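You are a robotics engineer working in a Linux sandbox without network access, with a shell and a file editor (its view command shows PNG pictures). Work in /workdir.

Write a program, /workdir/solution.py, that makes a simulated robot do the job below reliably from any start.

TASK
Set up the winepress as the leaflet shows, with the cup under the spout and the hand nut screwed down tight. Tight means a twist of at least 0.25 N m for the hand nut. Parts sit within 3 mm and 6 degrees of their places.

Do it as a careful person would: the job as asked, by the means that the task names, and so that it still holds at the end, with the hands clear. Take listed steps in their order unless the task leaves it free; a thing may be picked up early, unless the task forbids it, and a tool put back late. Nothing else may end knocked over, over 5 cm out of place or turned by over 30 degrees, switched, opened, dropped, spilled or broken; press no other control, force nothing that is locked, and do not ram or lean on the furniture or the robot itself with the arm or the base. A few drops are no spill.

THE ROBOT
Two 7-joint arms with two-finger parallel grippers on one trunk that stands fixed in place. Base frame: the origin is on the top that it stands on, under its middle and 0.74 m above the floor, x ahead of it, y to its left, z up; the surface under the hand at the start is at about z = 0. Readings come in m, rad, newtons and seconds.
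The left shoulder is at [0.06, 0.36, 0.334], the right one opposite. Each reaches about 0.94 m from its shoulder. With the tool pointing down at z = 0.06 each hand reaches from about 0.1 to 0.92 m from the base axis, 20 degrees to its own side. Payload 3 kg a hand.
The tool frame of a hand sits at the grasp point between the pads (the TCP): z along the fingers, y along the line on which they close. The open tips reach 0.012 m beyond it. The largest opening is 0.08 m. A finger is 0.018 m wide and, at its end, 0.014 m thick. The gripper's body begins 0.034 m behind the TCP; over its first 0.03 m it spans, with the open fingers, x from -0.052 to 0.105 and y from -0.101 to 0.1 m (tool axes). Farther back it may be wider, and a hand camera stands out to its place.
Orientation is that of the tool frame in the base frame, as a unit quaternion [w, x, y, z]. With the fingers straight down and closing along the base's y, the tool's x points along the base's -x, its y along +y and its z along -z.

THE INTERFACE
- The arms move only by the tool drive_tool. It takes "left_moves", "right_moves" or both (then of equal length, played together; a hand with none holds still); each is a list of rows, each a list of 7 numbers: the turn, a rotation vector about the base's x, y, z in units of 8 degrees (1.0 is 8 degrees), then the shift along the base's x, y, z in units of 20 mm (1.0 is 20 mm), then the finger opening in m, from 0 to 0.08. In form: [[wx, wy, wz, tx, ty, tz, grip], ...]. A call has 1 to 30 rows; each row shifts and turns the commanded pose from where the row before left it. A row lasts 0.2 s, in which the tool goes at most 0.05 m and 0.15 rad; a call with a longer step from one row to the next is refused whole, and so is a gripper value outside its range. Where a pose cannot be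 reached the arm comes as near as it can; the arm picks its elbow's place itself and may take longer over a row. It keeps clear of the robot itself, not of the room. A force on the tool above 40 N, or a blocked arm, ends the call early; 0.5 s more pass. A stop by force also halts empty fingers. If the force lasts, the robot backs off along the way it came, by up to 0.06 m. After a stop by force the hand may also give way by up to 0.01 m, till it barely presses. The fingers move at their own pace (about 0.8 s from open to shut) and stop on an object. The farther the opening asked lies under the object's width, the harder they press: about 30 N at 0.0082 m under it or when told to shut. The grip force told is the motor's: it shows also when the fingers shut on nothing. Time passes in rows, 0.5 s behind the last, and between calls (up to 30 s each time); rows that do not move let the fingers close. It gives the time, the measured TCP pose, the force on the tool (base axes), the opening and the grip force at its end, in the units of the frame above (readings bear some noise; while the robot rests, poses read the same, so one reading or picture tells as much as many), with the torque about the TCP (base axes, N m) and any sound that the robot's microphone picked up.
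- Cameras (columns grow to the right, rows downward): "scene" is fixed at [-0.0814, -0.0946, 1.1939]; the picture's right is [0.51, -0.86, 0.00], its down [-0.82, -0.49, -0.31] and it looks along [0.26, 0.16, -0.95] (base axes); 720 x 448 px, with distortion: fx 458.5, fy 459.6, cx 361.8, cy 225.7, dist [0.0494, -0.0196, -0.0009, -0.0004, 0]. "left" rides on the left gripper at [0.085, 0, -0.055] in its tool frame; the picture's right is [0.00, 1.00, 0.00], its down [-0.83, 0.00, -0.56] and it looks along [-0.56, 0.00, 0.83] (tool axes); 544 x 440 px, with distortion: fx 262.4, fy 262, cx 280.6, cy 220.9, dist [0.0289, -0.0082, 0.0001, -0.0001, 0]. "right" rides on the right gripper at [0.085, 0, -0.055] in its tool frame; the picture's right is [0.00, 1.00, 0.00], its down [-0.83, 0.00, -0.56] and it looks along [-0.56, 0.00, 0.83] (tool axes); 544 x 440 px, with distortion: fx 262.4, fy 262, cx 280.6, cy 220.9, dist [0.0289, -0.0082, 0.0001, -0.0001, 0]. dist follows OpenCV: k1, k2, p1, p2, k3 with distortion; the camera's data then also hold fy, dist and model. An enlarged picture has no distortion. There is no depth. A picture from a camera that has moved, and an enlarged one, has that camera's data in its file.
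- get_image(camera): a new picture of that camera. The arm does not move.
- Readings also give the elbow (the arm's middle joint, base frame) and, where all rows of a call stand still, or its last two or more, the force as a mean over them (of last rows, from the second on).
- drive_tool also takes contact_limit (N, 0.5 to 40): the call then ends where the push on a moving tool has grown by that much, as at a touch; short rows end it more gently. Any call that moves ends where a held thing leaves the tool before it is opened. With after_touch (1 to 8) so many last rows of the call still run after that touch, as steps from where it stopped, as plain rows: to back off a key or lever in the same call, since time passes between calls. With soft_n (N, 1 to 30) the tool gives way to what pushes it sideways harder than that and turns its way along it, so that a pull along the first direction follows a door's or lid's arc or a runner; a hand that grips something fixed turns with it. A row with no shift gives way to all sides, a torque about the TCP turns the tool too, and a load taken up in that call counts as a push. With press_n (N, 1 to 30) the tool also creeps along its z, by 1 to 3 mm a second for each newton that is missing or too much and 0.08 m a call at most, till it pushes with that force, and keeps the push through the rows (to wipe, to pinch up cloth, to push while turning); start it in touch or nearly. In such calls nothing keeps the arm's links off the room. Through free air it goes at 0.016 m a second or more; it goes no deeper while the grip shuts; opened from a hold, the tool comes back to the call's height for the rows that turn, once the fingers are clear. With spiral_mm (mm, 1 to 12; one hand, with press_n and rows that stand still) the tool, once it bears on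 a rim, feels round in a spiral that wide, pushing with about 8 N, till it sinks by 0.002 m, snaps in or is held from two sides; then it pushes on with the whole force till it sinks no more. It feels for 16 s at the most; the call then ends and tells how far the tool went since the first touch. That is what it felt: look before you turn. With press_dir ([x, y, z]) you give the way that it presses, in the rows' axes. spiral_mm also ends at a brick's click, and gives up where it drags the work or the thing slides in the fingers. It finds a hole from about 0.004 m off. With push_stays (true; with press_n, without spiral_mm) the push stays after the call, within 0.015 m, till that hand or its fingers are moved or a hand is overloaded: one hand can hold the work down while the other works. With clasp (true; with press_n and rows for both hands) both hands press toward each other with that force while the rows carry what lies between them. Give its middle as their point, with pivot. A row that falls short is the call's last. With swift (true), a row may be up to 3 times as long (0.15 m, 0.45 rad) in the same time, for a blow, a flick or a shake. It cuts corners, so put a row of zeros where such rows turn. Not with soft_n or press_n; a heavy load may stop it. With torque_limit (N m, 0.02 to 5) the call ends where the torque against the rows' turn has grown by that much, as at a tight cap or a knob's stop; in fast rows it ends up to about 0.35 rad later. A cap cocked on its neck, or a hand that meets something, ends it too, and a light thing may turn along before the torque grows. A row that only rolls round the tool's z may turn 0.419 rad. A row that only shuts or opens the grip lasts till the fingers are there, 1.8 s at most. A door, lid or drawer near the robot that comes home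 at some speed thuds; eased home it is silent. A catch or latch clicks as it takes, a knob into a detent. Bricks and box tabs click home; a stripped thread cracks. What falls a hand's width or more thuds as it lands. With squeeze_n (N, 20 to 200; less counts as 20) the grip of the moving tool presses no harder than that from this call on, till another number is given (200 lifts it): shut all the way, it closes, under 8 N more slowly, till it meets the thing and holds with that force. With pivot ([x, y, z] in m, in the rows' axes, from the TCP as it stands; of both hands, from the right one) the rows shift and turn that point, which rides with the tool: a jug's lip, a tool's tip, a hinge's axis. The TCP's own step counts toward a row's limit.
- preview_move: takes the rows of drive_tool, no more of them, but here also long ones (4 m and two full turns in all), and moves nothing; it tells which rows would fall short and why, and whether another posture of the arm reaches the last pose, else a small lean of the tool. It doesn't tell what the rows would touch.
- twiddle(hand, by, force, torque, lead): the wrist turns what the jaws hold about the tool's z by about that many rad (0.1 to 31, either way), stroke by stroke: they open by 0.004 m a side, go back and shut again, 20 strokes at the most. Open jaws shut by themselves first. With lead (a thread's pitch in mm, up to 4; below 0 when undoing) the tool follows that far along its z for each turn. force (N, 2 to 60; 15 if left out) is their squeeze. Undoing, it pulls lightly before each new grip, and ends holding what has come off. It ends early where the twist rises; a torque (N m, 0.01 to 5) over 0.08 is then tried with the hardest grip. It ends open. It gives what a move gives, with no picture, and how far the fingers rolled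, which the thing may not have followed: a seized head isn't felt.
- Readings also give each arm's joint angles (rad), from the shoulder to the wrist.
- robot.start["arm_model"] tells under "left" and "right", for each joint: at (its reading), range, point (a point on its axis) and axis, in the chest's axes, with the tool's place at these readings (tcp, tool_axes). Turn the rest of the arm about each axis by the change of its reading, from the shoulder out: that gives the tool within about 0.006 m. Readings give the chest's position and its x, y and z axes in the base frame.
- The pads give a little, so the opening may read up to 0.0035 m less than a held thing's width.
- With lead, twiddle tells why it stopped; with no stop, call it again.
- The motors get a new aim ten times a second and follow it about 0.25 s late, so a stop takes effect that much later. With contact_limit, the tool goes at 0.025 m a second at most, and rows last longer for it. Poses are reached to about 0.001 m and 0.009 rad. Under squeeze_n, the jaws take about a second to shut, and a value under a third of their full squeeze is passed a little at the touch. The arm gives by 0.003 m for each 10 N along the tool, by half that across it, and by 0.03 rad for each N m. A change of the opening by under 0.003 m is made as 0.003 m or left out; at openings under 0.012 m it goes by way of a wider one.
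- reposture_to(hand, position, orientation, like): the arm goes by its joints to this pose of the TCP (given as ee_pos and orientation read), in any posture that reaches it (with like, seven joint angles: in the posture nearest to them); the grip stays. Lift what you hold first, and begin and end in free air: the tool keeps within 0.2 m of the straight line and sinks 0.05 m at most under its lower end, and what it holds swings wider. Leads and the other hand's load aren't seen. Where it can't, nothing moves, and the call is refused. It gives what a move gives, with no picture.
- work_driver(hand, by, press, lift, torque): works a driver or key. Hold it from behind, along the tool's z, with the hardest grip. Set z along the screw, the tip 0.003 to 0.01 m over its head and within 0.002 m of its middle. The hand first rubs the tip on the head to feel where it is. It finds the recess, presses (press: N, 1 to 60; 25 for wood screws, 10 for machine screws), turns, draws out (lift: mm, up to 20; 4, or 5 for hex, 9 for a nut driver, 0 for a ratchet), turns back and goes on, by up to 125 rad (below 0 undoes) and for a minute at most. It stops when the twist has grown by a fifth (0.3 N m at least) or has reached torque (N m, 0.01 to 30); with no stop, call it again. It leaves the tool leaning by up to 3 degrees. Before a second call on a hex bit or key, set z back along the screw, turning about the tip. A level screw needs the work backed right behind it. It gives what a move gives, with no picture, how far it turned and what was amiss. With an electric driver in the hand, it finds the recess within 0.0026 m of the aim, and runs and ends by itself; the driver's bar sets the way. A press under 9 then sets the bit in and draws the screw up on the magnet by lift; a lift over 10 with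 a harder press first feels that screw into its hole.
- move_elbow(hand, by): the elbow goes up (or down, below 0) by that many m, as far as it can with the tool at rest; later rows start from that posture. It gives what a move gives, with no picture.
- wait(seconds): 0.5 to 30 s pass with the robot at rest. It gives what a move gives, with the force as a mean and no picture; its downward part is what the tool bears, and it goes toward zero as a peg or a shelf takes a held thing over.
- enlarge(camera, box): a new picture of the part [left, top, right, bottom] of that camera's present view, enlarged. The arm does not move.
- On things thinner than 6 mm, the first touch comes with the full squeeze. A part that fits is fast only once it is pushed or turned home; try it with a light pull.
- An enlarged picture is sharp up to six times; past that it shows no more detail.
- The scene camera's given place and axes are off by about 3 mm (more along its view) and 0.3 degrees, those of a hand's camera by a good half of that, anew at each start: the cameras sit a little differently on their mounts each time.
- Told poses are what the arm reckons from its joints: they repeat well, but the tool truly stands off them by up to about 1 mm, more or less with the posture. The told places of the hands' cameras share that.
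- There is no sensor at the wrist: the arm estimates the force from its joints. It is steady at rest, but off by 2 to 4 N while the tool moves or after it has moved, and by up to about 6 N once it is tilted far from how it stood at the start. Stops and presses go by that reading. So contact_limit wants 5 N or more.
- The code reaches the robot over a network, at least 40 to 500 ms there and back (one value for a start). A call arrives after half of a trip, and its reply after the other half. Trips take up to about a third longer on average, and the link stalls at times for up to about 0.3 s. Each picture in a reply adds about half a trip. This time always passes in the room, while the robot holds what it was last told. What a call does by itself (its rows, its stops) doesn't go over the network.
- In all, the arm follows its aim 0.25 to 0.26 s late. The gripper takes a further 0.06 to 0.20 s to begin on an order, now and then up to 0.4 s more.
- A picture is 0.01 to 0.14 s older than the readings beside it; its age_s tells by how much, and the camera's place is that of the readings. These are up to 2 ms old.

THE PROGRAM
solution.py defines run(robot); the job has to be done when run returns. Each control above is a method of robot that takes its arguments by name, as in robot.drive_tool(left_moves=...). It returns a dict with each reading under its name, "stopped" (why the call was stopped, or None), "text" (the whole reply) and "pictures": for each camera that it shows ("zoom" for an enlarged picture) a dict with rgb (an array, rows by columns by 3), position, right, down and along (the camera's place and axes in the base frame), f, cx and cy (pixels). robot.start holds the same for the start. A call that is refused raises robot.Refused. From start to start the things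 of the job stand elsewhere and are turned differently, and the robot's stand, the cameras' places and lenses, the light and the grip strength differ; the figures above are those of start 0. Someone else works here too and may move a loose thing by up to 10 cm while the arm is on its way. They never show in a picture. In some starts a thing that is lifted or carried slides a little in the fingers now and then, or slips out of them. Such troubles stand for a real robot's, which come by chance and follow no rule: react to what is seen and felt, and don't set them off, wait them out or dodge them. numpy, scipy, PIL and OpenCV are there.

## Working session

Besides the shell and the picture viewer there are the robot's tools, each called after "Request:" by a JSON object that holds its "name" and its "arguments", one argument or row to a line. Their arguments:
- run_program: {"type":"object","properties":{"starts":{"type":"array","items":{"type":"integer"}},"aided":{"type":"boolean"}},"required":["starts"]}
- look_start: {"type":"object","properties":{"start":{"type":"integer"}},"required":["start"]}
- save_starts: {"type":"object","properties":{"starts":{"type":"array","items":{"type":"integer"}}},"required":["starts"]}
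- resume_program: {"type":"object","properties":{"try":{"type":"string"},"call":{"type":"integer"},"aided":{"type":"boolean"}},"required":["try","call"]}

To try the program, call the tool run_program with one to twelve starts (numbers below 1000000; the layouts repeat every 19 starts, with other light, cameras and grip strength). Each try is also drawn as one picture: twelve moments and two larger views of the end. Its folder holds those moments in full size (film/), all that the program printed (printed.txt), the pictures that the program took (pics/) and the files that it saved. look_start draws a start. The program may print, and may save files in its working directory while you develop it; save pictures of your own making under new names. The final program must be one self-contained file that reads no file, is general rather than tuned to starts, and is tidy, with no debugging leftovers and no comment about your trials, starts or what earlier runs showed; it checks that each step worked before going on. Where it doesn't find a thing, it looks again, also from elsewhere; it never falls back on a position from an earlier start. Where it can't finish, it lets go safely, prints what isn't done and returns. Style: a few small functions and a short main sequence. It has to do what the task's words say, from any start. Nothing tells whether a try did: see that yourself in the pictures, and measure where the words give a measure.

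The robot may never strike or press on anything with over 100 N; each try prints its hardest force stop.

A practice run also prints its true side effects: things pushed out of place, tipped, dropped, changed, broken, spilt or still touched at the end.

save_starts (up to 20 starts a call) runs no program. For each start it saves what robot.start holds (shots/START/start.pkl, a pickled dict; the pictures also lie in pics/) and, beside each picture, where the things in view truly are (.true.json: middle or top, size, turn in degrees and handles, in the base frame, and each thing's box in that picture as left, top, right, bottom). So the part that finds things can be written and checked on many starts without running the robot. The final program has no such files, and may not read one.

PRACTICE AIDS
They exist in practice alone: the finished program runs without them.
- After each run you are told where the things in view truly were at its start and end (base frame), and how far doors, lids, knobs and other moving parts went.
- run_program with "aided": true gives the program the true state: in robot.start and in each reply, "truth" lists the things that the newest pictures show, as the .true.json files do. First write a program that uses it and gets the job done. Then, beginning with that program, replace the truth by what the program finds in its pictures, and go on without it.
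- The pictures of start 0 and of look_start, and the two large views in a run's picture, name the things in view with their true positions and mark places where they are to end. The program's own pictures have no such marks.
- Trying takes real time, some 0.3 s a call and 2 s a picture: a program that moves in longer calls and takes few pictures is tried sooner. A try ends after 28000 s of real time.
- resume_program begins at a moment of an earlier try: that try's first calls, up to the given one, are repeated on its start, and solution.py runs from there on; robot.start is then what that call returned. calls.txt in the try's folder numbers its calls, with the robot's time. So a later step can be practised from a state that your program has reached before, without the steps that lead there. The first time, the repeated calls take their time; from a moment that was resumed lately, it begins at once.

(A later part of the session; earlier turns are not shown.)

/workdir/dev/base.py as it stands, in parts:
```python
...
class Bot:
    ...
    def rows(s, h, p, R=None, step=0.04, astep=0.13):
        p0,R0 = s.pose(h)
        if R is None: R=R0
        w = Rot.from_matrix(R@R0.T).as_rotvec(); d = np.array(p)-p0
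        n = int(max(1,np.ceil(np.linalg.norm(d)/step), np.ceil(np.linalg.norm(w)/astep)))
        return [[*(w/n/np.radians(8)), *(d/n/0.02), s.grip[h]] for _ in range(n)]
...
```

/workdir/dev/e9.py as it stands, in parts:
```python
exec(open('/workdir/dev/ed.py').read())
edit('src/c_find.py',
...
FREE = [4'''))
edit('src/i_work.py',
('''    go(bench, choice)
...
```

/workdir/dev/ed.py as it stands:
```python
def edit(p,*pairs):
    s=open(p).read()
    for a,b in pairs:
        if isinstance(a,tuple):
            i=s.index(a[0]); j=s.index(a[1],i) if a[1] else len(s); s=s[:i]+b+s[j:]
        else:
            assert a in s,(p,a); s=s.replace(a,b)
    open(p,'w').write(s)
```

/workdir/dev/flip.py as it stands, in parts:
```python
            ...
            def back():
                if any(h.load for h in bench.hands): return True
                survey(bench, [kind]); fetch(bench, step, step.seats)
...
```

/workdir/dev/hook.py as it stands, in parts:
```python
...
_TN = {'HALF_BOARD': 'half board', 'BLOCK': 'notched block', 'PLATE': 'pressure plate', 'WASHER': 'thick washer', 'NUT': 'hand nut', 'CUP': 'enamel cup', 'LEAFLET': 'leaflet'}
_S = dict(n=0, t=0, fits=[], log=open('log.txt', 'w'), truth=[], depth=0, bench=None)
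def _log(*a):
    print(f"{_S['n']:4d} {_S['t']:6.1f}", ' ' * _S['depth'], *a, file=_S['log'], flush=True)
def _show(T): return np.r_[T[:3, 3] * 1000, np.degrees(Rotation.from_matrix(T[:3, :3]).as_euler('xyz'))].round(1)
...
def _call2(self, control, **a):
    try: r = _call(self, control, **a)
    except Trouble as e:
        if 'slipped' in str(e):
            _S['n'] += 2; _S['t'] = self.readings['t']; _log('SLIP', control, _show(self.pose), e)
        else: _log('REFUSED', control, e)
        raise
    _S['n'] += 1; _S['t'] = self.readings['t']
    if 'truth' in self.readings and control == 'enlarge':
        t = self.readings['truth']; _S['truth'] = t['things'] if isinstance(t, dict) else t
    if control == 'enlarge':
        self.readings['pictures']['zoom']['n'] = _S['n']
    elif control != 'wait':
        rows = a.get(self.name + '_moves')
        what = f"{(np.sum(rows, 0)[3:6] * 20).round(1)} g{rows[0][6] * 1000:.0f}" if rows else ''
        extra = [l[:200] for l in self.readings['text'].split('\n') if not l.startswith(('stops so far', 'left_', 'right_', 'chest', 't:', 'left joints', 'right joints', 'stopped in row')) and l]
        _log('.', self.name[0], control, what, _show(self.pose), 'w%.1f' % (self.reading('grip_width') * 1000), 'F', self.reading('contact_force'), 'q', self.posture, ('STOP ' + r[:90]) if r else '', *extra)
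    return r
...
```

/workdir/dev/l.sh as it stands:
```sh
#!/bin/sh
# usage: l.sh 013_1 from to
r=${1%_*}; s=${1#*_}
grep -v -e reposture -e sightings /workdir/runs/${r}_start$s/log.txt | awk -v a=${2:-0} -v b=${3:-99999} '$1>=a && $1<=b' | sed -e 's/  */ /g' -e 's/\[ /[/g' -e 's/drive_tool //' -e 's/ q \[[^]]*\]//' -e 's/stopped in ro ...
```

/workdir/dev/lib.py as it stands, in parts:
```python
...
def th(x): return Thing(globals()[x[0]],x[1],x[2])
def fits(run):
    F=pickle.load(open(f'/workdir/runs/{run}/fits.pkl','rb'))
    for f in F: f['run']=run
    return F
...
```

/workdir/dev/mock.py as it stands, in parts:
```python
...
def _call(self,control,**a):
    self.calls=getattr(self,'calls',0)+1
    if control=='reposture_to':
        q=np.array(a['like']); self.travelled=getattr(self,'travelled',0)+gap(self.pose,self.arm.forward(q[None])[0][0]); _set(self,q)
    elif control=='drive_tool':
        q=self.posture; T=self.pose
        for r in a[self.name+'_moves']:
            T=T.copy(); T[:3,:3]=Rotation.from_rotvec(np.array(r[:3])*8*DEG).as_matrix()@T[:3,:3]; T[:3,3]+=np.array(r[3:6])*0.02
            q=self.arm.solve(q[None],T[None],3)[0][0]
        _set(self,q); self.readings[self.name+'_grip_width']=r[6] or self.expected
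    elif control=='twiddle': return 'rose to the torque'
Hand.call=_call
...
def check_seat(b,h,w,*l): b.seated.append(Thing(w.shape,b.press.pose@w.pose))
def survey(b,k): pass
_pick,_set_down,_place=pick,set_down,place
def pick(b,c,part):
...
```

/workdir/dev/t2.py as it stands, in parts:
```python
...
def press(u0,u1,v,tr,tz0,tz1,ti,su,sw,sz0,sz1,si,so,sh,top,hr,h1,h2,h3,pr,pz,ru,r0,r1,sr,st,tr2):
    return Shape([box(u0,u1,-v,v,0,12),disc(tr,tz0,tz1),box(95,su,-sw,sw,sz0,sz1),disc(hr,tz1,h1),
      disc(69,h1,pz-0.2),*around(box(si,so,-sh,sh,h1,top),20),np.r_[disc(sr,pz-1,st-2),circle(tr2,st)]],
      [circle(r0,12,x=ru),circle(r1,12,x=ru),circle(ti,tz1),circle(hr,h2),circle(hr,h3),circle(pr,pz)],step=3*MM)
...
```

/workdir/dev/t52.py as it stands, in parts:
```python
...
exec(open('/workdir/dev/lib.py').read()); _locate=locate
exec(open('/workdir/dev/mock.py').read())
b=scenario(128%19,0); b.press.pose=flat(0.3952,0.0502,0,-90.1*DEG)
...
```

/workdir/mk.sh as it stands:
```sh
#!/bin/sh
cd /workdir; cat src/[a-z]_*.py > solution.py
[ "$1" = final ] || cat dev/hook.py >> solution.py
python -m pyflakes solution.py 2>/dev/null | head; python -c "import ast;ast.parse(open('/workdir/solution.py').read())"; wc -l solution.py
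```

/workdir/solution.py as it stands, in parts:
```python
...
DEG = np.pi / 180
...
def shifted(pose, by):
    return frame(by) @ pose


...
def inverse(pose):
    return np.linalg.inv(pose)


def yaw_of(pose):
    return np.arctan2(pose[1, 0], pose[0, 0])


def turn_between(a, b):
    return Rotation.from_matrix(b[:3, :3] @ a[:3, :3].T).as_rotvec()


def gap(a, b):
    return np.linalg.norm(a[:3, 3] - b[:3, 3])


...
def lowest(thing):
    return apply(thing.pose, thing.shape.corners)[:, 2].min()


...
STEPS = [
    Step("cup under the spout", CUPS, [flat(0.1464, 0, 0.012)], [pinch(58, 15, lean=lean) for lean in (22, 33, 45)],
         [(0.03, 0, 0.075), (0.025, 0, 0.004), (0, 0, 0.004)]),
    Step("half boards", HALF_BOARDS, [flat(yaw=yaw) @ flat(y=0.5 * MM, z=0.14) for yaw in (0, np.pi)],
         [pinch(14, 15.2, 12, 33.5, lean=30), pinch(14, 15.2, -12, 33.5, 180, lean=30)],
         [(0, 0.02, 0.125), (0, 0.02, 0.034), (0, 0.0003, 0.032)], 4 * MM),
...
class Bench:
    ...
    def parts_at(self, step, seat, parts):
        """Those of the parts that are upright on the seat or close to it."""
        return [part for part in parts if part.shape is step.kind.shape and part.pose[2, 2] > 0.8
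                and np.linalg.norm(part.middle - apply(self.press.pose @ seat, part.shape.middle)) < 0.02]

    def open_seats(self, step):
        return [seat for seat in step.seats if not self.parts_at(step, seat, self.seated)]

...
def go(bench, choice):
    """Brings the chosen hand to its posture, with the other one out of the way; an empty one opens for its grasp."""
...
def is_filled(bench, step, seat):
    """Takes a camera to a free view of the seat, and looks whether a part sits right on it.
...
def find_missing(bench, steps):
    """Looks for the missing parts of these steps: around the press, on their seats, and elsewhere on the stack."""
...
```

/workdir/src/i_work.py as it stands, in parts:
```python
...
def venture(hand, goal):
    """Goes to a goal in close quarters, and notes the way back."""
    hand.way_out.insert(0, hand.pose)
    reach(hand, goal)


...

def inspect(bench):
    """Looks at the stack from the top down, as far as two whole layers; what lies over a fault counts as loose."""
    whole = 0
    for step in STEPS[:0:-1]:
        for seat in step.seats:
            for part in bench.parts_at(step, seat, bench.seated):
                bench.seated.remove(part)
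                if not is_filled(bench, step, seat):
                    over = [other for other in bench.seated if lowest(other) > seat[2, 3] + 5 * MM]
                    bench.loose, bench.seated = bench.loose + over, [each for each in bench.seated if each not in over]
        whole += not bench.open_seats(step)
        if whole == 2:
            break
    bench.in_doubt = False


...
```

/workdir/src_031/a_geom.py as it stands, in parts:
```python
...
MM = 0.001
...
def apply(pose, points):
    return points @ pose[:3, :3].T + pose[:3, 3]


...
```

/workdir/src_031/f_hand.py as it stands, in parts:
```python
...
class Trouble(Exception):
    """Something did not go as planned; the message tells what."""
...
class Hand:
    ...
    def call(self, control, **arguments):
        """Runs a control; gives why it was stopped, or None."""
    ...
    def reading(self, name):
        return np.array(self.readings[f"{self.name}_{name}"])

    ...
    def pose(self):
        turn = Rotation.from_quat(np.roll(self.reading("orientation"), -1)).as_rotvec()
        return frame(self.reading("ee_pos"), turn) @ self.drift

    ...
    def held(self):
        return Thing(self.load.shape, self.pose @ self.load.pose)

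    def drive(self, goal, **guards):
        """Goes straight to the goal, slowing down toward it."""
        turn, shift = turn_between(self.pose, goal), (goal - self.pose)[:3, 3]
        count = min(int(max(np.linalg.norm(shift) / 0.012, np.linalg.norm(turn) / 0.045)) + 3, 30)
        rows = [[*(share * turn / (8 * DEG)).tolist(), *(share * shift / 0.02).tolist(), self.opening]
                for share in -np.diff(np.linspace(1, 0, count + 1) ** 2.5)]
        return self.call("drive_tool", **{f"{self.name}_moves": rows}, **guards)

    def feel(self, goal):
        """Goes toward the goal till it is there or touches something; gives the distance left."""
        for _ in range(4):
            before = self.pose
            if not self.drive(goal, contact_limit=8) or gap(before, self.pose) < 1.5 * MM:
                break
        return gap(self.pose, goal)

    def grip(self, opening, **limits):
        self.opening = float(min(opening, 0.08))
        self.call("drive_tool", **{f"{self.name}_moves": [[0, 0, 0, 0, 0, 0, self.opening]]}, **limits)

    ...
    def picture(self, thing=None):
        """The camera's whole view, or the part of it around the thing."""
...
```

```bash
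cd /workdir && export OMP_NUM_THREADS=1 OPENBLAS_NUM_THREADS=1 && python - <<'EOF'
exec(open('/workdir/dev/ed.py').read())
edit('dev/mock.py',("def survey(b,k): pass\n","""def find_missing(b,k): pass
_straddle=straddle
def straddle(b,c,part):
    try: return _straddle(b,c,part)
    except Trouble:
        b.loose.append(part); raise
"""))
EOF
cat > dev/insp.py <<'EOF'

# ---- dev: how well do seated parts show, and what does the preview say
_do_step = do_step
def do_step(bench, step):
    _do_step(bench, step)
    i = STEPS.index(step)
    if i < 1: return
    for each in STEPS[max(1, i - 2):i + 1][::-1]:
        for seat in each.seats:
            seated, loose = list(bench.seated), list(bench.loose)
            part = bench.parts_at(each, seat, bench.seated)[0]
            bench.seated.remove(part)
            n = len(_S['fits'])
            ok = is_filled(bench, each, seat)
            got = [p for p in bench.seated + bench.loose if p not in seated + loose]
            _log('INSPECT', step.name, '|', each.name, '|', ok, *[f'{p.score:.2f} {np.linalg.norm(p.middle - part.middle) * 1000:.1f}' for p in got])
            bench.seated, bench.loose = seated, loose
_venture = venture
def venture(hand, goal):
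    turn, shift = turn_between(hand.pose, goal), (goal - hand.pose)[:3, 3]
    text = hand.robot.preview_move(**{f"{hand.name}_moves": [[*(turn / (8 * DEG)).tolist(), *(shift / 0.02).tolist(), hand.opening]]})["text"]
    _S['n'] += 1
    _log('PREVIEW', text[:300].replace('\n', ' / '))
    _venture(hand, goal)
EOF
(time python dev/mock.py "range(0,19,2)" "[0]") 2>&1 | tail -14 & (python dev/mock.py "range(1,19,2)" "[0]" | tail -12); wait; ./mk.sh && cat dev/insp.py >> solution.py
```

```text
1 0 ok  downs 0 calls 166 t14 
3 0 ok  downs 1 calls 179 t17 
5 0 ok {'lower blocks: no free route for the left arm': 1} downs 0 calls 159 t15 
7 0 ok  downs 1 calls 177 t18 
9 0 ok  downs 0 calls 154 t14 
11 0 ok  downs 0 calls 158 t14 
13 0 ok  downs 1 calls 180 t18 
15 0 ok  downs 0 calls 156 t16 
17 0 ok  downs 0 calls 156 t14 
0 0 ok  downs 0 calls 162 t14 
2 0 ok  downs 0 calls 161 t16 
4 0 ok  downs 1 calls 173 t15 
6 0 ok  downs 1 calls 180 t22 
8 0 ok  downs 1 calls 175 t19 
10 0 ok  downs 2 calls 187 t24 
12 0 ok  downs 1 calls 174 t24 
14 0 ok  downs 0 calls 160 t13 
16 0 ok  downs 1 calls 179 t19 
18 0 ok  downs 0 calls 157 t14 

real	3m2.049s
user	3m1.255s
sys	0m0.079s
1747 solution.py
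```

Request:
{"name": "run_program", "arguments": {
  "starts": [136,137,138,139,140,141,142,143]
}}

```text
start 136: the program ran to its end; ended at 928 s after 511 calls; force stops 0; side effects: none; picture: runs/034_start136/film.png
truly, at the start (base frame, m): half board middle [0.362, 0.404, 0.015], turned -38.0 degrees; notched block middle [0.244, -0.389, 0.013], turned 38.0 degrees; notched block middle [0.301, -0.526, 0.013], turned -4.0 degrees; half board middle [0.611, -0.093, 0.015], turned -149.0 degrees; notched block middle [0.193, -0.097, 0.013], turned 151.0 degrees; notched block middle [0.375, -0.332, 0.013], turned -91.0 degrees; pressure plate middle [0.375, 0.184, 0.011], turned 64.0 degrees; thick washer middle [0.487, 0.187, 0.012], turned -70.0 degrees; enamel cup middle [0.232, -0.227, 0.02], turned -5.0 degrees; hand nut middle [0.244, 0.075, 0.012], turned -166.0 degrees; leaflet middle [0.67, 0.245, 0.133], turned -85.0 degrees; peg rest middle [0.487, 0.187, 0.007], turned -70.0 degrees
truly, at the end (base frame, m): half board middle [0.361, -0.05, 0.155], turned 90.0 degrees; notched block middle [0.365, -0.05, 0.185], turned -90.0 degrees; notched block middle [0.395, -0.081, 0.167], turned 0.0 degrees; half board middle [0.43, -0.05, 0.155], turned -90.0 degrees; notched block middle [0.395, -0.019, 0.167], turned -180.0 degrees; notched block middle [0.425, -0.05, 0.185], turned -90.0 degrees; pressure plate middle [0.395, -0.05, 0.208], turned 75.0 degrees; thick washer middle [0.395, -0.05, 0.222], turned 90.0 degrees; enamel cup middle [0.395, -0.196, 0.032], turned -69.0 degrees; hand nut middle [0.395, -0.05, 0.238], turned -6.0 degrees
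half boards: the half board is no longer where it was

start 137: the program ran to its end; ended at 888 s after 524 calls; force stops 0; side effects: none; picture: runs/034_start137/film.png
truly, at the start (base frame, m): half board middle [0.159, 0.178, 0.015], turned -73.0 degrees; notched block middle [0.217, 0.067, 0.013], turned -13.0 degrees; notched block middle [0.291, -0.279, 0.013], turned -92.0 degrees; half board middle [0.334, 0.548, 0.015], turned 125.0 degrees; notched block middle [0.336, -0.152, 0.013], turned -118.0 degrees; notched block middle [0.465, -0.23, 0.013], turned 108.0 degrees; pressure plate middle [0.582, 0.156, 0.011], turned -11.0 degrees; thick washer middle [0.495, 0.453, 0.012], turned -78.0 degrees; enamel cup middle [0.637, -0.15, 0.02], turned 122.0 degrees; hand nut middle [0.21, 0.442, 0.012], turned -143.0 degrees; leaflet middle [0.683, 0.468, 0.133], turned -93.0 degrees
truly, at the end (base frame, m): half board middle [0.43, 0.15, 0.155], turned -89.0 degrees; notched block middle [0.365, 0.15, 0.185], turned -90.0 degrees; notched block middle [0.425, 0.15, 0.185], turned 90.0 degrees; half board middle [0.36, 0.15, 0.155], turned 90.0 degrees; notched block middle [0.395, 0.18, 0.167], turned 0.0 degrees; notched block middle [0.395, 0.119, 0.167], turned -180.0 degrees; pressure plate middle [0.394, 0.15, 0.208], turned 75.0 degrees; thick washer middle [0.395, 0.15, 0.222], turned -136.0 degrees; enamel cup middle [0.395, 0.002, 0.032], turned -154.0 degrees; hand nut middle [0.395, 0.15, 0.238], turned -119.0 degrees

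start 138: the program ran to its end; ended at 864 s after 531 calls; force stops 0; side effects: none; picture: runs/034_start138/film.png
truly, at the start (base frame, m): half board middle [0.387, 0.395, 0.015], turned 150.0 degrees; notched block middle [0.129, 0.125, 0.013], turned -83.0 degrees; notched block middle [0.33, -0.341, 0.013], turned 66.0 degrees; half board middle [0.485, 0.222, 0.015], turned -165.0 degrees; notched block middle [0.074, -0.123, 0.013], turned -30.0 degrees; notched block middle [0.199, -0.23, 0.013], turned 54.0 degrees; pressure plate middle [0.418, -0.127, 0.011], turned 107.0 degrees; thick washer middle [0.584, 0.155, 0.012], turned -166.0 degrees; enamel cup middle [0.328, -0.219, 0.02], turned -168.0 degrees; hand nut middle [0.698, 0.278, 0.012], turned 22.0 degrees; leaflet middle [0.749, 0.083, 0.133], turned -137.0 degrees; peg rest middle [0.584, 0.155, 0.007], turned -166.0 degrees
truly, at the end (base frame, m): half board middle [0.34, 0.013, 0.155], turned -135.0 degrees; notched block middle [0.294, 0.018, 0.167], turned -45.0 degrees; notched block middle [0.336, 0.06, 0.167], turned 135.0 degrees; half board middle [0.29, 0.064, 0.155], turned 45.0 degrees; notched block middle [0.336, 0.018, 0.185], turned -135.0 degrees; notched block middle [0.294, 0.06, 0.185], turned -135.0 degrees; pressure plate middle [0.315, 0.039, 0.208], turned 2.0 degrees; thick washer middle [0.315, 0.038, 0.222], turned 166.0 degrees; enamel cup middle [0.212, -0.066, 0.032], turned 58.0 degrees; hand nut middle [0.315, 0.039, 0.238], turned 134.0 degrees
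upper blocks: no free route for the left arm

start 139: the program ran to its end; ended at 875 s after 512 calls; force stops 0; side effects: none; picture: runs/034_start139/film.png
truly, at the start (base frame, m): half board middle [0.195, 0.288, 0.015], turned -73.0 degrees; notched block middle [0.177, -0.029, 0.013], turned -114.0 degrees; notched block middle [0.2, -0.203, 0.013], turned 167.0 degrees; half board middle [0.361, 0.28, 0.015], turned -69.0 degrees; notched block middle [0.557, -0.009, 0.013], turned -97.0 degrees; notched block middle [0.532, -0.279, 0.013], turned -135.0 degrees; pressure plate middle [0.528, 0.245, 0.011], turned -90.0 degrees; thick washer middle [0.548, 0.335, 0.012], turned -90.0 degrees; enamel cup middle [0.619, -0.161, 0.02], turned -20.0 degrees; hand nut middle [0.374, 0.528, 0.012], turned 58.0 degrees; leaflet middle [0.707, 0.319, 0.133], turned -91.0 degrees; peg rest middle [0.548, 0.335, 0.007], turned -90.0 degrees
truly, at the end (base frame, m): half board middle [0.429, 0.049, 0.155], turned -90.0 degrees; notched block middle [0.425, 0.05, 0.185], turned -90.0 degrees; notched block middle [0.396, 0.02, 0.167], turned 180.0 degrees; half board middle [0.36, 0.051, 0.155], turned 89.0 degrees; notched block middle [0.366, 0.05, 0.185], turned -90.0 degrees; notched block middle [0.396, 0.08, 0.167], turned 179.0 degrees; pressure plate middle [0.395, 0.05, 0.208], turned 74.0 degrees; thick washer middle [0.395, 0.05, 0.222], turned -66.0 degrees; enamel cup middle [0.395, -0.097, 0.032], turned -163.0 degrees; hand nut middle [0.395, 0.05, 0.238], turned -8.0 degrees

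start 140: the program ran to its end; ended at 1028 s after 559 calls; force stops 0; side effects: none; picture: runs/034_start140/film.png
truly, at the start (base frame, m): half board middle [0.302, 0.367, 0.015], turned 97.0 degrees; notched block middle [0.234, 0.004, 0.013], turned 94.0 degrees; half board middle [0.397, 0.388, 0.015], turned -85.0 degrees; notched block middle [0.606, 0.018, 0.013], turned -151.0 degrees; notched block middle [0.372, -0.178, 0.013], turned 32.0 degrees; pressure plate middle [0.618, 0.191, 0.011], turned 103.0 degrees; thick washer middle [0.492, 0.406, 0.012], turned -64.0 degrees; enamel cup middle [0.541, -0.166, 0.02], turned 113.0 degrees; hand nut middle [0.387, 0.532, 0.012], turned -142.0 degrees; leaflet middle [0.672, 0.493, 0.133], turned -86.0 degrees; peg rest middle [0.492, 0.406, 0.007], turned -64.0 degrees
truly, at the end (base frame, m): half board middle [0.43, 0.15, 0.155], turned -90.0 degrees; notched block middle [0.425, 0.15, 0.185], turned 90.0 degrees; notched block middle [0.365, 0.15, 0.185], turned 90.0 degrees; half board middle [0.359, 0.15, 0.155], turned 89.0 degrees; notched block middle [0.395, 0.12, 0.167], turned -179.0 degrees; notched block middle [0.395, 0.18, 0.167], turned 0.0 degrees; pressure plate middle [0.395, 0.15, 0.208], turned -161.0 degrees; thick washer middle [0.395, 0.15, 0.222], turned -38.0 degrees; enamel cup middle [0.395, 0.004, 0.032], turned 14.0 degrees; hand nut middle [0.395, 0.15, 0.238], turned 111.0 degrees
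lower blocks: the block slipped in the right hand and fell
pressure plate: the fingers did not close on the pressure plate

start 141: the program ran to its end; ended at 981 s after 511 calls; force stops 0; side effects: none; picture: runs/034_start141/film.png
truly, at the start (base frame, m): half board middle [0.226, 0.254, 0.015], turned 137.0 degrees; notched block middle [0.385, -0.221, 0.013], turned -42.0 degrees; half board middle [0.316, 0.546, 0.015], turned 175.0 degrees; notched block middle [0.592, -0.032, 0.013], turned -83.0 degrees; notched block middle [0.108, -0.143, 0.013], turned 76.0 degrees; pressure plate middle [0.494, 0.264, 0.011], turned -93.0 degrees; thick washer middle [0.444, 0.373, 0.012], turned -93.0 degrees; enamel cup middle [0.643, -0.196, 0.02], turned 51.0 degrees; hand nut middle [0.332, 0.4, 0.012], turned -32.0 degrees; leaflet middle [0.672, 0.444, 0.133], turned -88.0 degrees; peg rest middle [0.444, 0.373, 0.007], turned -93.0 degrees
truly, at the end (base frame, m): half board middle [0.43, 0.05, 0.155], turned -90.0 degrees; notched block middle [0.395, 0.08, 0.167], turned -180.0 degrees; notched block middle [0.396, 0.02, 0.167], turned 0.0 degrees; half board middle [0.359, 0.05, 0.155], turned 90.0 degrees; notched block middle [0.365, 0.05, 0.185], turned -90.0 degrees; notched block middle [0.425, 0.05, 0.185], turned -90.0 degrees; pressure plate middle [0.395, 0.05, 0.208], turned 124.0 degrees; thick washer middle [0.395, 0.05, 0.222], turned 176.0 degrees; enamel cup middle [0.394, -0.096, 0.032], turned -98.0 degrees; hand nut middle [0.395, 0.05, 0.238], turned 52.0 degrees
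washer: the right hand stopped 11 mm short

start 142: the program ran to its end; ended at 964 s after 493 calls; force stops 0; side effects: none; picture: runs/034_start142/film.png
truly, at the start (base frame, m): half board middle [0.268, 0.339, 0.015], turned -22.0 degrees; notched block middle [0.554, -0.051, 0.013], turned 95.0 degrees; notched block middle [0.219, -0.229, 0.013], turned -81.0 degrees; half board middle [0.399, 0.261, 0.015], turned -97.0 degrees; notched block middle [0.363, -0.224, 0.013], turned 111.0 degrees; notched block middle [0.607, -0.26, 0.013], turned -18.0 degrees; pressure plate middle [0.643, 0.085, 0.011], turned -105.0 degrees; thick washer middle [0.494, 0.405, 0.012], turned -121.0 degrees; hand nut middle [0.373, 0.446, 0.012], turned -31.0 degrees
truly, at the end (base frame, m): half board middle [0.359, 0.05, 0.155], turned 91.0 degrees; notched block middle [0.365, 0.05, 0.185], turned 90.0 degrees; notched block middle [0.425, 0.049, 0.185], turned 90.0 degrees; half board middle [0.43, 0.05, 0.155], turned -91.0 degrees; notched block middle [0.395, 0.02, 0.167], turned 0.0 degrees; notched block middle [0.395, 0.08, 0.167], turned 180.0 degrees; pressure plate middle [0.395, 0.05, 0.208], turned -115.0 degrees; thick washer middle [0.395, 0.05, 0.222], turned 0.0 degrees; enamel cup middle [0.395, -0.096, 0.032], turned -114.0 degrees; hand nut middle [0.395, 0.05, 0.238], turned -123.0 degrees

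start 143: the program ran to its end; ended at 936 s after 529 calls; force stops 0; side effects: none; picture: runs/034_start143/film.png
truly, at the start (base frame, m): half board middle [0.226, 0.026, 0.015], turned -87.0 degrees; notched block middle [0.252, -0.11, 0.013], turned -107.0 degrees; notched block middle [0.238, -0.289, 0.013], turned -91.0 degrees; half board middle [0.325, 0.298, 0.015], turned -59.0 degrees; notched block middle [0.542, -0.229, 0.013], turned 44.0 degrees; notched block middle [0.419, -0.344, 0.013], turned -3.0 degrees; pressure plate middle [0.334, 0.451, 0.011], turned -145.0 degrees; thick washer middle [0.436, 0.295, 0.012], turned -98.0 degrees; enamel cup middle [0.382, -0.257, 0.02], turned 104.0 degrees; hand nut middle [0.139, 0.139, 0.012], turned -73.0 degrees; leaflet middle [0.657, 0.411, 0.133], turned -92.0 degrees
truly, at the end (base frame, m): half board middle [0.36, 0.052, 0.155], turned 89.0 degrees; notched block middle [0.425, 0.05, 0.185], turned -90.0 degrees; notched block middle [0.365, 0.05, 0.185], turned 90.0 degrees; half board middle [0.43, 0.051, 0.155], turned -90.0 degrees; notched block middle [0.396, 0.08, 0.167], turned -1.0 degrees; notched block middle [0.395, 0.021, 0.167], turned 179.0 degrees; pressure plate middle [0.396, 0.05, 0.208], turned -160.0 degrees; thick washer middle [0.395, 0.05, 0.222], turned 24.0 degrees; enamel cup middle [0.395, -0.097, 0.032], turned 3.0 degrees; hand nut middle [0.395, 0.05, 0.238], turned -57.0 degrees
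```

```bash
cd /workdir && cat > dev/t56.py <<'EOF'
import glob,re,collections,sys
import numpy as np
D=collections.defaultdict(list); P=collections.Counter()
for f in sorted(glob.glob(f'/workdir/runs/{sys.argv[1]}_*/log.txt')):
    for l in open(f):
        if 'INSPECT' in l:
            a,b,c=[x.strip() for x in l.split('INSPECT')[1].split('|')]; c=c.split()
            D[a,b].append((c[0]=='True',*(map(float,c[1:3]) if len(c)>1 else (0,0))))
            if c[0]!='True' or float(c[1])<0.75 or float(c[2])>2: print(f.split('/')[-2],l.strip())
        if 'PREVIEW' in l:
            t=l.split('PREVIEW')[1].strip(); P[t[:100]]+=1
            if 'short' in t: print(f.split('/')[-2],l.strip())
for k,v in D.items():
    v=np.array(v); print(k,len(v),'ok',int(v[:,0].sum()),'score min/med',v[:,1].min(),np.median(v[:,1]),'off max',v[:,2].max())
print(P)
EOF
python dev/t56.py 034; grep -n -e '! ' runs/034_*/log.txt | cut -c1-150
```

```text
034_start136 334  505.1  INSPECT upper blocks | upper blocks | True 0.85 2.6
034_start136 393  584.3  INSPECT pressure plate | upper blocks | True 0.85 2.6
034_start136 434  645.7  INSPECT washer | washer | True 1.00 2.5
034_start136 446  663.1  INSPECT washer | upper blocks | True 0.83 2.4
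034_start136 484  719.4  INSPECT hand nut | washer | False
034_start137 174  250.7  INSPECT half boards | half boards | True 0.94 3.1
034_start137 239  344.1  INSPECT lower blocks | lower blocks | True 0.88 3.8
034_start137 243  351.7  INSPECT lower blocks | lower blocks | True 0.95 2.9
034_start137 251  361.4  INSPECT lower blocks | half boards | True 0.93 3.2
034_start137 315  452.4  INSPECT upper blocks | upper blocks | True 0.85 4.4
034_start137 323  457.8  INSPECT upper blocks | lower blocks | True 0.91 4.0
034_start137 327  464.4  INSPECT upper blocks | lower blocks | True 0.83 3.3
034_start137 331  471.0  INSPECT upper blocks | half boards | True 0.90 2.2
034_start137 335  474.2  INSPECT upper blocks | half boards | True 0.90 3.3
034_start137 373  517.8  INSPECT pressure plate | upper blocks | True 0.81 4.1
034_start137 381  523.5  INSPECT pressure plate | lower blocks | True 0.90 4.3
034_start137 385  530.2  INSPECT pressure plate | lower blocks | True 0.84 3.1
034_start137 423  581.0  INSPECT washer | washer | True 1.00 3.1
034_start137 431  587.5  INSPECT washer | upper blocks | True 0.86 4.1
034_start137 497  681.5  INSPECT hand nut | washer | False
034_start138 240  324.1  INSPECT lower blocks | lower blocks | True 0.92 3.1
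034_start138 337  457.1  INSPECT upper blocks | lower blocks | True 0.92 2.7
034_start138 345  466.4  INSPECT upper blocks | half boards | True 0.87 2.9
034_start138 401  536.0  INSPECT pressure plate | lower blocks | True 0.91 2.9
034_start138 438  584.5  INSPECT washer | washer | True 1.00 2.1
034_start138 495  659.9  INSPECT hand nut | hand nut | True 0.95 2.1
034_start138 499  663.0  INSPECT hand nut | washer | False
034_start139 183  272.0  INSPECT half boards | half boards | True 0.95 2.1
034_start139 260  375.2  INSPECT lower blocks | lower blocks | True 0.87 3.2
034_start139 264  378.6  INSPECT lower blocks | half boards | True 0.87 2.8
034_start139 330  467.0  INSPECT upper blocks | upper blocks | True 0.91 2.8
034_start139 342  486.7  INSPECT upper blocks | lower blocks | True 0.90 2.9
034_start139 346  490.1  INSPECT upper blocks | half boards | True 0.81 3.0
034_start139 387  544.0  INSPECT pressure plate | pressure plate | True 0.95 3.3
034_start139 394  554.9  INSPECT pressure plate | upper blocks | True 0.89 2.9
034_start139 406  574.8  INSPECT pressure plate | lower blocks | True 0.88 2.7
034_start139 438  610.2  INSPECT washer | pressure plate | False
034_start139 442  617.0  INSPECT washer | upper blocks | True 0.88 3.0
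034_start139 483  664.5  INSPECT hand nut | washer | False
034_start139 489  673.7  INSPECT hand nut | pressure plate | True 0.99 3.1
034_start140 191  315.1  INSPECT half boards | half boards | True 0.94 2.3
034_start140 290  472.9  INSPECT lower blocks | half boards | True 0.87 2.2
034_start140 294  476.6  INSPECT lower blocks | half boards | True 0.82 3.0
034_start140 375  596.6  INSPECT upper blocks | half boards | True 0.82 2.5
034_start140 379  600.6  INSPECT upper blocks | half boards | True 0.74 2.9
034_start140 439  693.0  INSPECT pressure plate | upper blocks | True 0.68 0.9
034_start140 483  756.9  INSPECT washer | washer | True 1.00 2.1
034_start140 495  768.8  INSPECT washer | upper blocks | True 0.73 1.2
034_start140 532  823.5  INSPECT hand nut | washer | False
034_start141 375  595.5  INSPECT pressure plate | pressure plate | True 0.96 2.7
034_start141 401  642.4     PREVIEW right hand would fall short: row 1 (row 1: the arm is stretched; short by 0.011 m and 0.105 rad; no clear posture reaches the last pose from here; it does with the tool turned by [0.349, -0.384, 0.0] rad about the base axes)
034_start141 483  772.1  INSPECT hand nut | hand nut | True 0.93 3.0
034_start141 487  776.0  INSPECT hand nut | washer | False
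034_start141 487  776.0  INSPECT hand nut | pressure plate | False
034_start142 173  282.0  INSPECT half boards | half boards | True 0.92 2.1
034_start142 242  398.9  INSPECT lower blocks | lower blocks | True 0.78 2.3
034_start142 377  612.2  INSPECT pressure plate | lower blocks | True 0.69 0.7
034_start142 465  745.3  INSPECT hand nut | washer | False
034_start143 352  519.0  INSPECT upper blocks | half boards | True 0.72 2.4
034_start143 444  646.4  INSPECT washer | washer | True 1.00 2.2
034_start143 501  725.0  INSPECT hand nut | washer | False
('half boards', 'half boards') 16 ok 16 score min/med 0.9 0.935 off max 3.1
('lower blocks', 'lower blocks') 16 ok 16 score min/med 0.78 0.875 off max 3.8
('lower blocks', 'half boards') 16 ok 16 score min/med 0.81 0.87 off max 3.2
('upper blocks', 'upper blocks') 16 ok 16 score min/med 0.78 0.87 off max 4.4
('upper blocks', 'lower blocks') 16 ok 16 score min/med 0.81 0.88 off max 4.0
('upper blocks', 'half boards') 16 ok 16 score min/med 0.72 0.83 off max 3.3
('pressure plate', 'pressure plate') 8 ok 8 score min/med 0.89 0.95 off max 3.3
('pressure plate', 'upper blocks') 16 ok 16 score min/med 0.68 0.85 off max 4.1
('pressure plate', 'lower blocks') 16 ok 16 score min/med 0.69 0.83 off max 4.3
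('washer', 'washer') 8 ok 8 score min/med 1.0 1.0 off max 3.1
('washer', 'pressure plate') 8 ok 7 score min/med 0.0 0.94 off max 1.9
('washer', 'upper blocks') 16 ok 16 score min/med 0.73 0.84 off max 4.1
('hand nut', 'hand nut') 8 ok 8 score min/med 0.9 0.94 off max 3.0
('hand nut', 'washer') 8 ok 0 score min/med 0 0.0 off max 0
('hand nut', 'pressure plate') 8 ok 7 score min/med 0.0 0.98 off max 3.1
Counter({'every row is in reach': 290, 'right hand would fall short: row 1 (row 1: the arm is stretched; short by 0.011 m and 0.105 rad; no ': 1})
runs/034_start136/log.txt:163:  95  153.5     ! pick the half board is no longer where it was
runs/034_start136/log.txt:164:  95  153.5    ! fetch the half board is no longer where it was
runs/034_start138/log.txt:360: 251  339.6     ! pick no free route for the left arm
runs/034_start138/log.txt:361: 251  339.6    ! fetch no free route for the left arm
runs/034_start140/log.txt:370: 240  395.4    ! place the block slipped in the right hand and fell
runs/034_start140/log.txt:623: 393  624.3     ! pick the fingers did not close on the pressure plate
runs/034_start140/log.txt:624: 393  624.3    ! fetch the fingers did not close on the pressure plate
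runs/034_start141/log.txt:618: 402  645.2     ! pick the right hand stopped 11 mm short
runs/034_start141/log.txt:619: 402  645.2    ! fetch the right hand stopped 11 mm short
```

```bash
cd /workdir && export OMP_NUM_THREADS=1 OPENBLAS_NUM_THREADS=1 && cat > dev/t57.py <<'EOF'
exec(open('/workdir/dev/lib.py').read())
import collections
D=collections.defaultdict(list)
for d in sorted(glob.glob('/workdir/runs/034_*')):
    run=d.split('/')[-1]; F=fits(run)
    N={int(l.split()[0]):l.split('INSPECT')[1].strip() for l in open(d+'/log.txt') if 'INSPECT' in l}
    for i,f in enumerate(F):
        if f['who']=='look_at_press': press=f['result'][1]; ps=f['result'][2]
        if f['who']=='check_seat' and f['n'] in N and F[i-1]['who']=='look_at_press':
            t=th(f['result']); k=N[f['n']].split('|')[1].strip(); st=next(s for s in STEPS if s.name==k)
            off=min(np.linalg.norm(t.middle-apply(press@s,t.shape.middle)) for s in st.seats)
            turn=min(np.linalg.norm(turn_between(t.pose,press@s)) for s in st.seats)/DEG
            D[k].append((off*1000,t.score,ps,turn))
            if 'False' in N[f['n']] and 'plate' in k or off>2.5*MM: print(run,f['n'],N[f['n']],'%.1f'%(off*1000),'%.2f %.2f %.1f'%(t.score,ps,turn))
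for k,v in D.items():
    v=np.array(v); print(k,len(v),'off pct',np.percentile(v[:,0],[50,90,100]),'press score',v[:,2].min(),'turn',v[:,3].max())
EOF
python dev/t57.py; dev/l.sh 034_141 396 412 200; dev/l.sh 034_140 385 396 200
```

```text
034_start139 438 washer | pressure plate | False 21.3 1.00 0.69 1.3
034_start141 487 hand nut | pressure plate | False 21.0 0.00 0.69 0.0
034_start143 277 lower blocks | half boards | True 0.81 1.3 2.6 0.81 0.75 0.9
half boards 48 off pct [1.2269 1.7362 2.5671] press score 0.5964285714285714 turn 1.7386131074221653
lower blocks 48 off pct [1.0186 1.464  1.9877] press score 0.781875 turn 1.476358575446249
upper blocks 48 off pct [0.8873 1.372  1.755 ] press score 0.7637420718816068 turn 0.6014894314042117
pressure plate 24 off pct [ 0.7735  0.9702 21.2647] press score 0.6081370449678801 turn 2.6299190469533014
washer 14 off pct [0.222  0.9838 1.4935] press score 0.5828690807799443 turn 2.423143225299887
hand nut 8 off pct [0.5788 0.9722 1.1237] press score 0.7166666666666667 turn 0.5899323695298224
398 . r [0. 0. 0.] g60 [431.4 362.1 85.7 -170.9 -9.7 -1.9] w60.3 F [0.8 0.3 -0.8] 
400 fit straddle WASHER 0.44 [442.9 373.7 4.1 -8.9 9.8 -163. ] moved [-0.5 0. -0. ] 
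400 fit straddle WASHER 0.44 [443.6 374.1 5. -8.9 9.8 -156.9] moved [0.8 0.3 0.8] 
400 fit straddle WASHER 0.99 [444.5 372.3 8.2 0.1 -0.1 -167.8] moved [2.1 -0.8 4.1] 
401 PREVIEW right hand would fall short: row 1 (row 1: the arm is stretched; short by 0.011 m and 0.105 rad; no clear posture reaches the last pose from here; it does with the tool turned by [0.349, -
402 . r [13.1 11. -20. ] g60 [438.9 367.2 73.5 -176.8 -3.7 -1.8] w60.3 F [0.1 0.5 -0.2] right hand out of reach, approached as far as the arm can: row 4 (row 4: the arm is stretched; short by 0.004 m 
402 ! pick the right hand stopped 11 mm short
402 ! fetch the right hand stopped 11 mm short
402 > recover
403 . r [-7.4 -5.7 12.6] g60 [431.6 361.1 85.5 -170.8 -10.1 -2. ] w60.3 F [-0.3 -0.3 0. ] 
407 > scan left
409 fit book WASHER 1.00 [443.4 373.5 0. -0. -0. 18.3] moved [0.4 0.6 0. ] 
409 > fetch washer
409 > pick left 1.89
412 . l [0. 0. 0.] g60 [443.9 373.4 83.6 -179.9 0. 158.2] w59.7 F [-1.4 -1.1 0.5] 
385 . l [0. 0. 0.] g60 [635.9 170.9 88.4 180. -21.9 128.4] w60.5 F [-0.8 1. -2.4] 
387 fit straddle PLATE 0.95 [618.4 193.7 0.4 0. -0.1 -47.1] moved [0. 0.8 0.3] 
388 PREVIEW every row is in reach
389 . l [-6.1 6.1 -23.6] g60 [629.6 179.1 65.1 -179.9 -21.9 128.4] w60.5 F [-1. 0.3 -1.9] 
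390 PREVIEW every row is in reach
391 . l [-10.1 13.2 -41.7] g60 [619.8 192.2 23.4 -179.9 -21.9 128.4] w60.5 F [0.1 1.4 -0.5] 
392 . l [0. 0. 0.] g0 [619.7 192.1 23.3 -179.9 -21.9 128.4] w0.0 F [0.2 1.5 -0.5] 
393 . l [0. 0. 0.] g60 [619.7 192.1 23.2 -179.9 -21.9 128.4] w59.7 F [0.2 1.4 -0.5] 
393 ! pick the fingers did not close on the pressure plate
393 ! fetch the fingers did not close on the pressure plate
393 > recover
394 . l [9.9 -13. 41.9] g60 [630. 179.2 65.6 -179.9 -21.9 128.4] w59.7 F [0. 0.3 -2.4] 
395 . l [6. -6.2 23.2] g60 [635.9 172.9 88.3 -179.9 -21.9 128.4] w59.7 F [0. 0.9 -1.1] 
```

```bash
cd /workdir && awk '$1>=393 && $1<=404' runs/034_start141/log.txt | grep -v ' fit ' | cut -c1-420; awk '$1>=247 && $1<=262' runs/034_start138/log.txt | grep -v ' fit ' | cut -c1-220; grep -n -A3 -e 'short' -e 'stretched' runs/03[0-4]_*/calls.txt | head
```

```text
 394  630.0  INSPECT pressure plate | lower blocks | True 0.80 0.5
 394  630.0  > do_step washer
 394  630.0   > fetch washer
 394  630.0    > pick right 1.99
 395  634.2     . l reposture_to  [195.1 402.2 796.5 167.9  11.6 150. ] w47.7 F [-0.9  0.1  0. ] q [-0.31 -0.8   0.    1.45  0.01  2.2  -0.81] 
 396  636.7     . r reposture_to  [ 641.5 -125.2  601.6 -165.4   -0.1  -78.5] w49.2 F [ 0.9 -0.1  0. ] q [ 0.29  0.14  0.13  1.26 -0.07  1.49 -1.36] 
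 397  640.0     . r reposture_to  [ 431.3  362.2   84.6 -171.    -9.9   -1.9] w49.2 F [ 0.3  0.3 -0.1] q [ 1.1   1.07  0.02  1.09 -0.14  0.77 -1.92] 
 398  641.1     . r drive_tool [0. 0. 0.] g60 [ 431.4  362.1   85.7 -170.9   -9.7   -1.9] w60.3 F [ 0.8  0.3 -0.8] q [ 1.1   1.07  0.02  1.09 -0.14  0.77 -1.92] 
 401  642.4     PREVIEW right hand would fall short: row 1 (row 1: the arm is stretched; short by 0.011 m and 0.105 rad; no clear posture reaches the last pose from here; it does with the tool turned by [0.349, -0.384, 0.0] rad about the base axes)
 402  645.2     . r drive_tool [ 13.1  11.  -20. ] g60 [ 438.9  367.2   73.5 -176.8   -3.7   -1.8] w60.3 F [ 0.1  0.5 -0.2] q [ 1.09  1.38  0.03  0.52 -0.07  1.18 -2.  ]  right hand out of reach, approached as far as the arm can: row 4 (row 4: the arm is stretched; short by 0.004 m and 0.035 rad)
 402  645.2     ! pick the right hand stopped 11 mm short
 402  645.2    ! fetch the right hand stopped 11 mm short
 402  645.2   > recover
 403  647.2    . r drive_tool [-7.4 -5.7 12.6] g60 [ 431.6  361.1   85.5 -170.8  -10.1   -2. ] w60.3 F [-0.3 -0.3  0. ] q [ 1.11  1.07 -0.01  1.09 -0.13  0.77 -1.93] 
 404  649.7   . r reposture_to  [ 640.7 -126.7  603.8 -165.1   -0.7  -79. ] w60.3 F [-0.3 -0.2  0.6] q [ 0.42  0.13 -0.02  1.27 -0.06  1.49 -1.37] 
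 248  333.1  INSPECT lower blocks | half boards | True 0.88 2.0
 248  333.1  > do_step upper blocks
 248  333.1   > fetch upper blocks
 248  333.1    > pick left 1.73
 249  335.8     . r reposture_to  [ 305.1   89.6  450.  -179.8  -29.8 -119.9] w25.4 F [-0.5 -0.7 -0.8] q [1.03 0.22 0.04 1.44 0.   2.   0.03] 
 250  337.7     . r reposture_to  [ 402.4 -220.5  675.9  177.6   -6.2 -135.6] w25.4 F [-1.1  0.  -2.3] q [ 0.38 -0.29  0.01  1.44  0.    2.1  -0.39] 
 251  339.6     . r reposture_to  [ 194.9 -401.8  795.9 -167.8   11.7 -149.9] w25.4 F [-2.5 -1.   0. ] q [-0.31 -0.8   0.    1.45  0.01  2.2  -0.81] 
 251  339.6     ! pick no free route for the left arm
 251  339.6    ! fetch no free route for the left arm
 251  339.6   > recover
 252  342.0   . r reposture_to  [ 285.2 -209.1  618.7  175.6   -7.5 -124.9] w25.4 F [-0.9 -0.7  0.8] q [ 0.57 -0.64 -0.    1.89  0.02  2.05 -0.38] 
 253  344.2   . r reposture_to  [  80.6  -85.7  406.5  179.9  -34.2 -100.1] w25.4 F [-0.9 -0.6  0.4] q [ 1.47 -0.48 -0.01  2.33  0.04  1.89  0.07] 
 254  345.3   > scan right
 256  345.3   > fetch upper blocks
 256  345.3    > pick left 1.52
 257  350.9     . r reposture_to  [ 283.9 -208.7  619.   175.7   -7.7 -125.3] w25.4 F [-1.3  0.1 -1.9] q [ 0.57 -0.64  0.    1.89  0.03  2.05 -0.37] 
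 258  353.1     . r reposture_to  [ 194.2 -402.   796.  -168.    11.8 -150.3] w25.4 F [-2.2  1.1 -0.1] q [-0.31 -0.8   0.    1.45  0.01  2.2  -0.8 ] 
 259  356.2     . l reposture_to  [ 513.    56.4  536.6 -157.     3.   177.4] w25.4 F [ 1.  -0.9 -0.4] q [ 0.41 -0.18  0.06  1.84  0.37  1.29  0.35] 
 260  358.7     . l reposture_to  [ 233.6 -183.3   91.3 -180.   -19.9 -126.3] w25.4 F [0.6 0.9 1. ] q [1.17 0.43 0.09 2.22 0.72 0.37 1.52] 
 261  359.9     . l drive_tool [0. 0. 0.] g44 [ 233.7 -183.3   91.3 -180.   -19.9 -126.3] w43.5 F [0.5 0.9 1.2] q [1.17 0.43 0.09 2.22 0.72 0.37 1.52] 
```

```bash
cd /workdir && export OMP_NUM_THREADS=1 OPENBLAS_NUM_THREADS=1 && python - <<'EOF'
exec(open('/workdir/dev/ed.py').read())
edit('src/f_hand.py',
(('''    def drive(self''','''    def feel('''),'''    def rows(self, goal, shares):
        """The rows that go straight to the goal, each by its share of the way."""
        step = np.r_[turn_between(self.pose, goal) / (8 * DEG), (goal - self.pose)[:3, 3] / 0.02]
        return {f"{self.name}_moves": [[*(share * step).tolist(), self.opening] for share in shares]}

    def can_reach(self, goal):
        self.call("preview_move", **self.rows(goal, [1]))
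        return "fall short" not in self.readings["text"]

    def drive(self, goal, **guards):
        """Goes straight to the goal, slowing down toward it."""
        length = max(gap(self.pose, goal) / 0.012, np.linalg.norm(turn_between(self.pose, goal)) / 0.045)
        shares = -np.diff(np.linspace(1, 0, min(int(length) + 4, 31)) ** 2.5)
        return self.call("drive_tool", **self.rows(goal, shares), **guards)

'''))
edit('src/i_work.py',
('''    """Goes to a goal in close quarters, and notes the way back."""
''','''    """Goes to a goal in close quarters, and notes the way back."""
    if not hand.can_reach(goal):
        raise Trouble(f"the {hand.name} arm would fall short")
'''),
(('def inspect(','def find_missing('),'''def inspect(bench):
    """Looks at the blocks and boards from the top down, as far as a whole layer; what lies over a fault is loose."""
    for step in STEPS[3:0:-1]:
        for seat in step.seats:
            for part in bench.parts_at(step, seat, bench.seated):
                bench.seated.remove(part)
                if not is_filled(bench, step, seat):
                    over = [other for other in bench.seated if lowest(other) > seat[2, 3] + 5 * MM]
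                    bench.loose, bench.seated = bench.loose + over, [each for each in bench.seated if each not in over]
        if not bench.open_seats(step):
            break
    bench.in_doubt = False


'''))
edit('dev/hook.py',("    elif control != 'wait':","    elif control not in ('wait', 'preview_move'):"))
edit('dev/mock.py',("    elif control=='twiddle'","    elif control=='preview_move': self.readings['text']=''\n    elif control=='twiddle'"))
EOF
cat > dev/over.py <<'EOF'

# ---- dev: let some parts go above the stack
_D = dict(done=set(), rng=None, which=None)
_place = place
def place(bench, choice, step, seat):
    hand, key = choice.hand, (step.name, len(bench.open_seats(step)))
    if _D['rng'] is None:
        _D['rng'] = np.random.default_rng(int(abs(hand.pose[0, 3]) * 1e6))
        keys = [(s.name, n + 1) for s in STEPS[1:] for n in range(len(s.seats))]
        _D['which'] = [keys[i] for i in _D['rng'].permutation(len(keys))[:3]]
    if key in _D['done'] or key not in _D['which']: return _place(bench, choice, step, seat)
    _D['done'].add(key)
    go(bench, choice)
    a, r = _D['rng'].uniform(0, 7), _D['rng'].uniform(0, 0.06)
    hand.feel(shifted(hand.pose, (r * np.cos(a), r * np.sin(a), 0)))
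    print('DROP', step.name, _show(inverse(bench.press.pose) @ hand.held.pose)[:3])
    _log('DROP', step.name, _show(inverse(bench.press.pose) @ hand.held.pose))
    try:
        hand.grip(hand.reading('grip_width') + 0.006); hand.call('wait', seconds=1); hand.grip(0)
    except Trouble:
        hand.picture(); raise
    print('NOT DROPPED'); raise Trouble('not dropped')
_recover = recover
def recover(bench):
    _recover(bench)
    for t in _S['truth']:
        p = apply(inverse(bench.press.pose), np.array(t['centre']))
        if np.hypot(*p[:2]) < 0.25 and t['name'] in _TN.values(): _log('TRUE', t['name'], (p * 1000).round(), 'yaw', round(t['yaw'] - yaw_of(bench.press.pose) / DEG), 'tilt', t['tilt'])
EOF
python dev/mock.py "[0,7]" "[0]" && ./mk.sh && cat dev/over.py >> solution.py
```

```text
0 0 ok  downs 0 calls 195 t13 
7 0 ok  downs 1 calls 212 t16 
1754 solution.py
```

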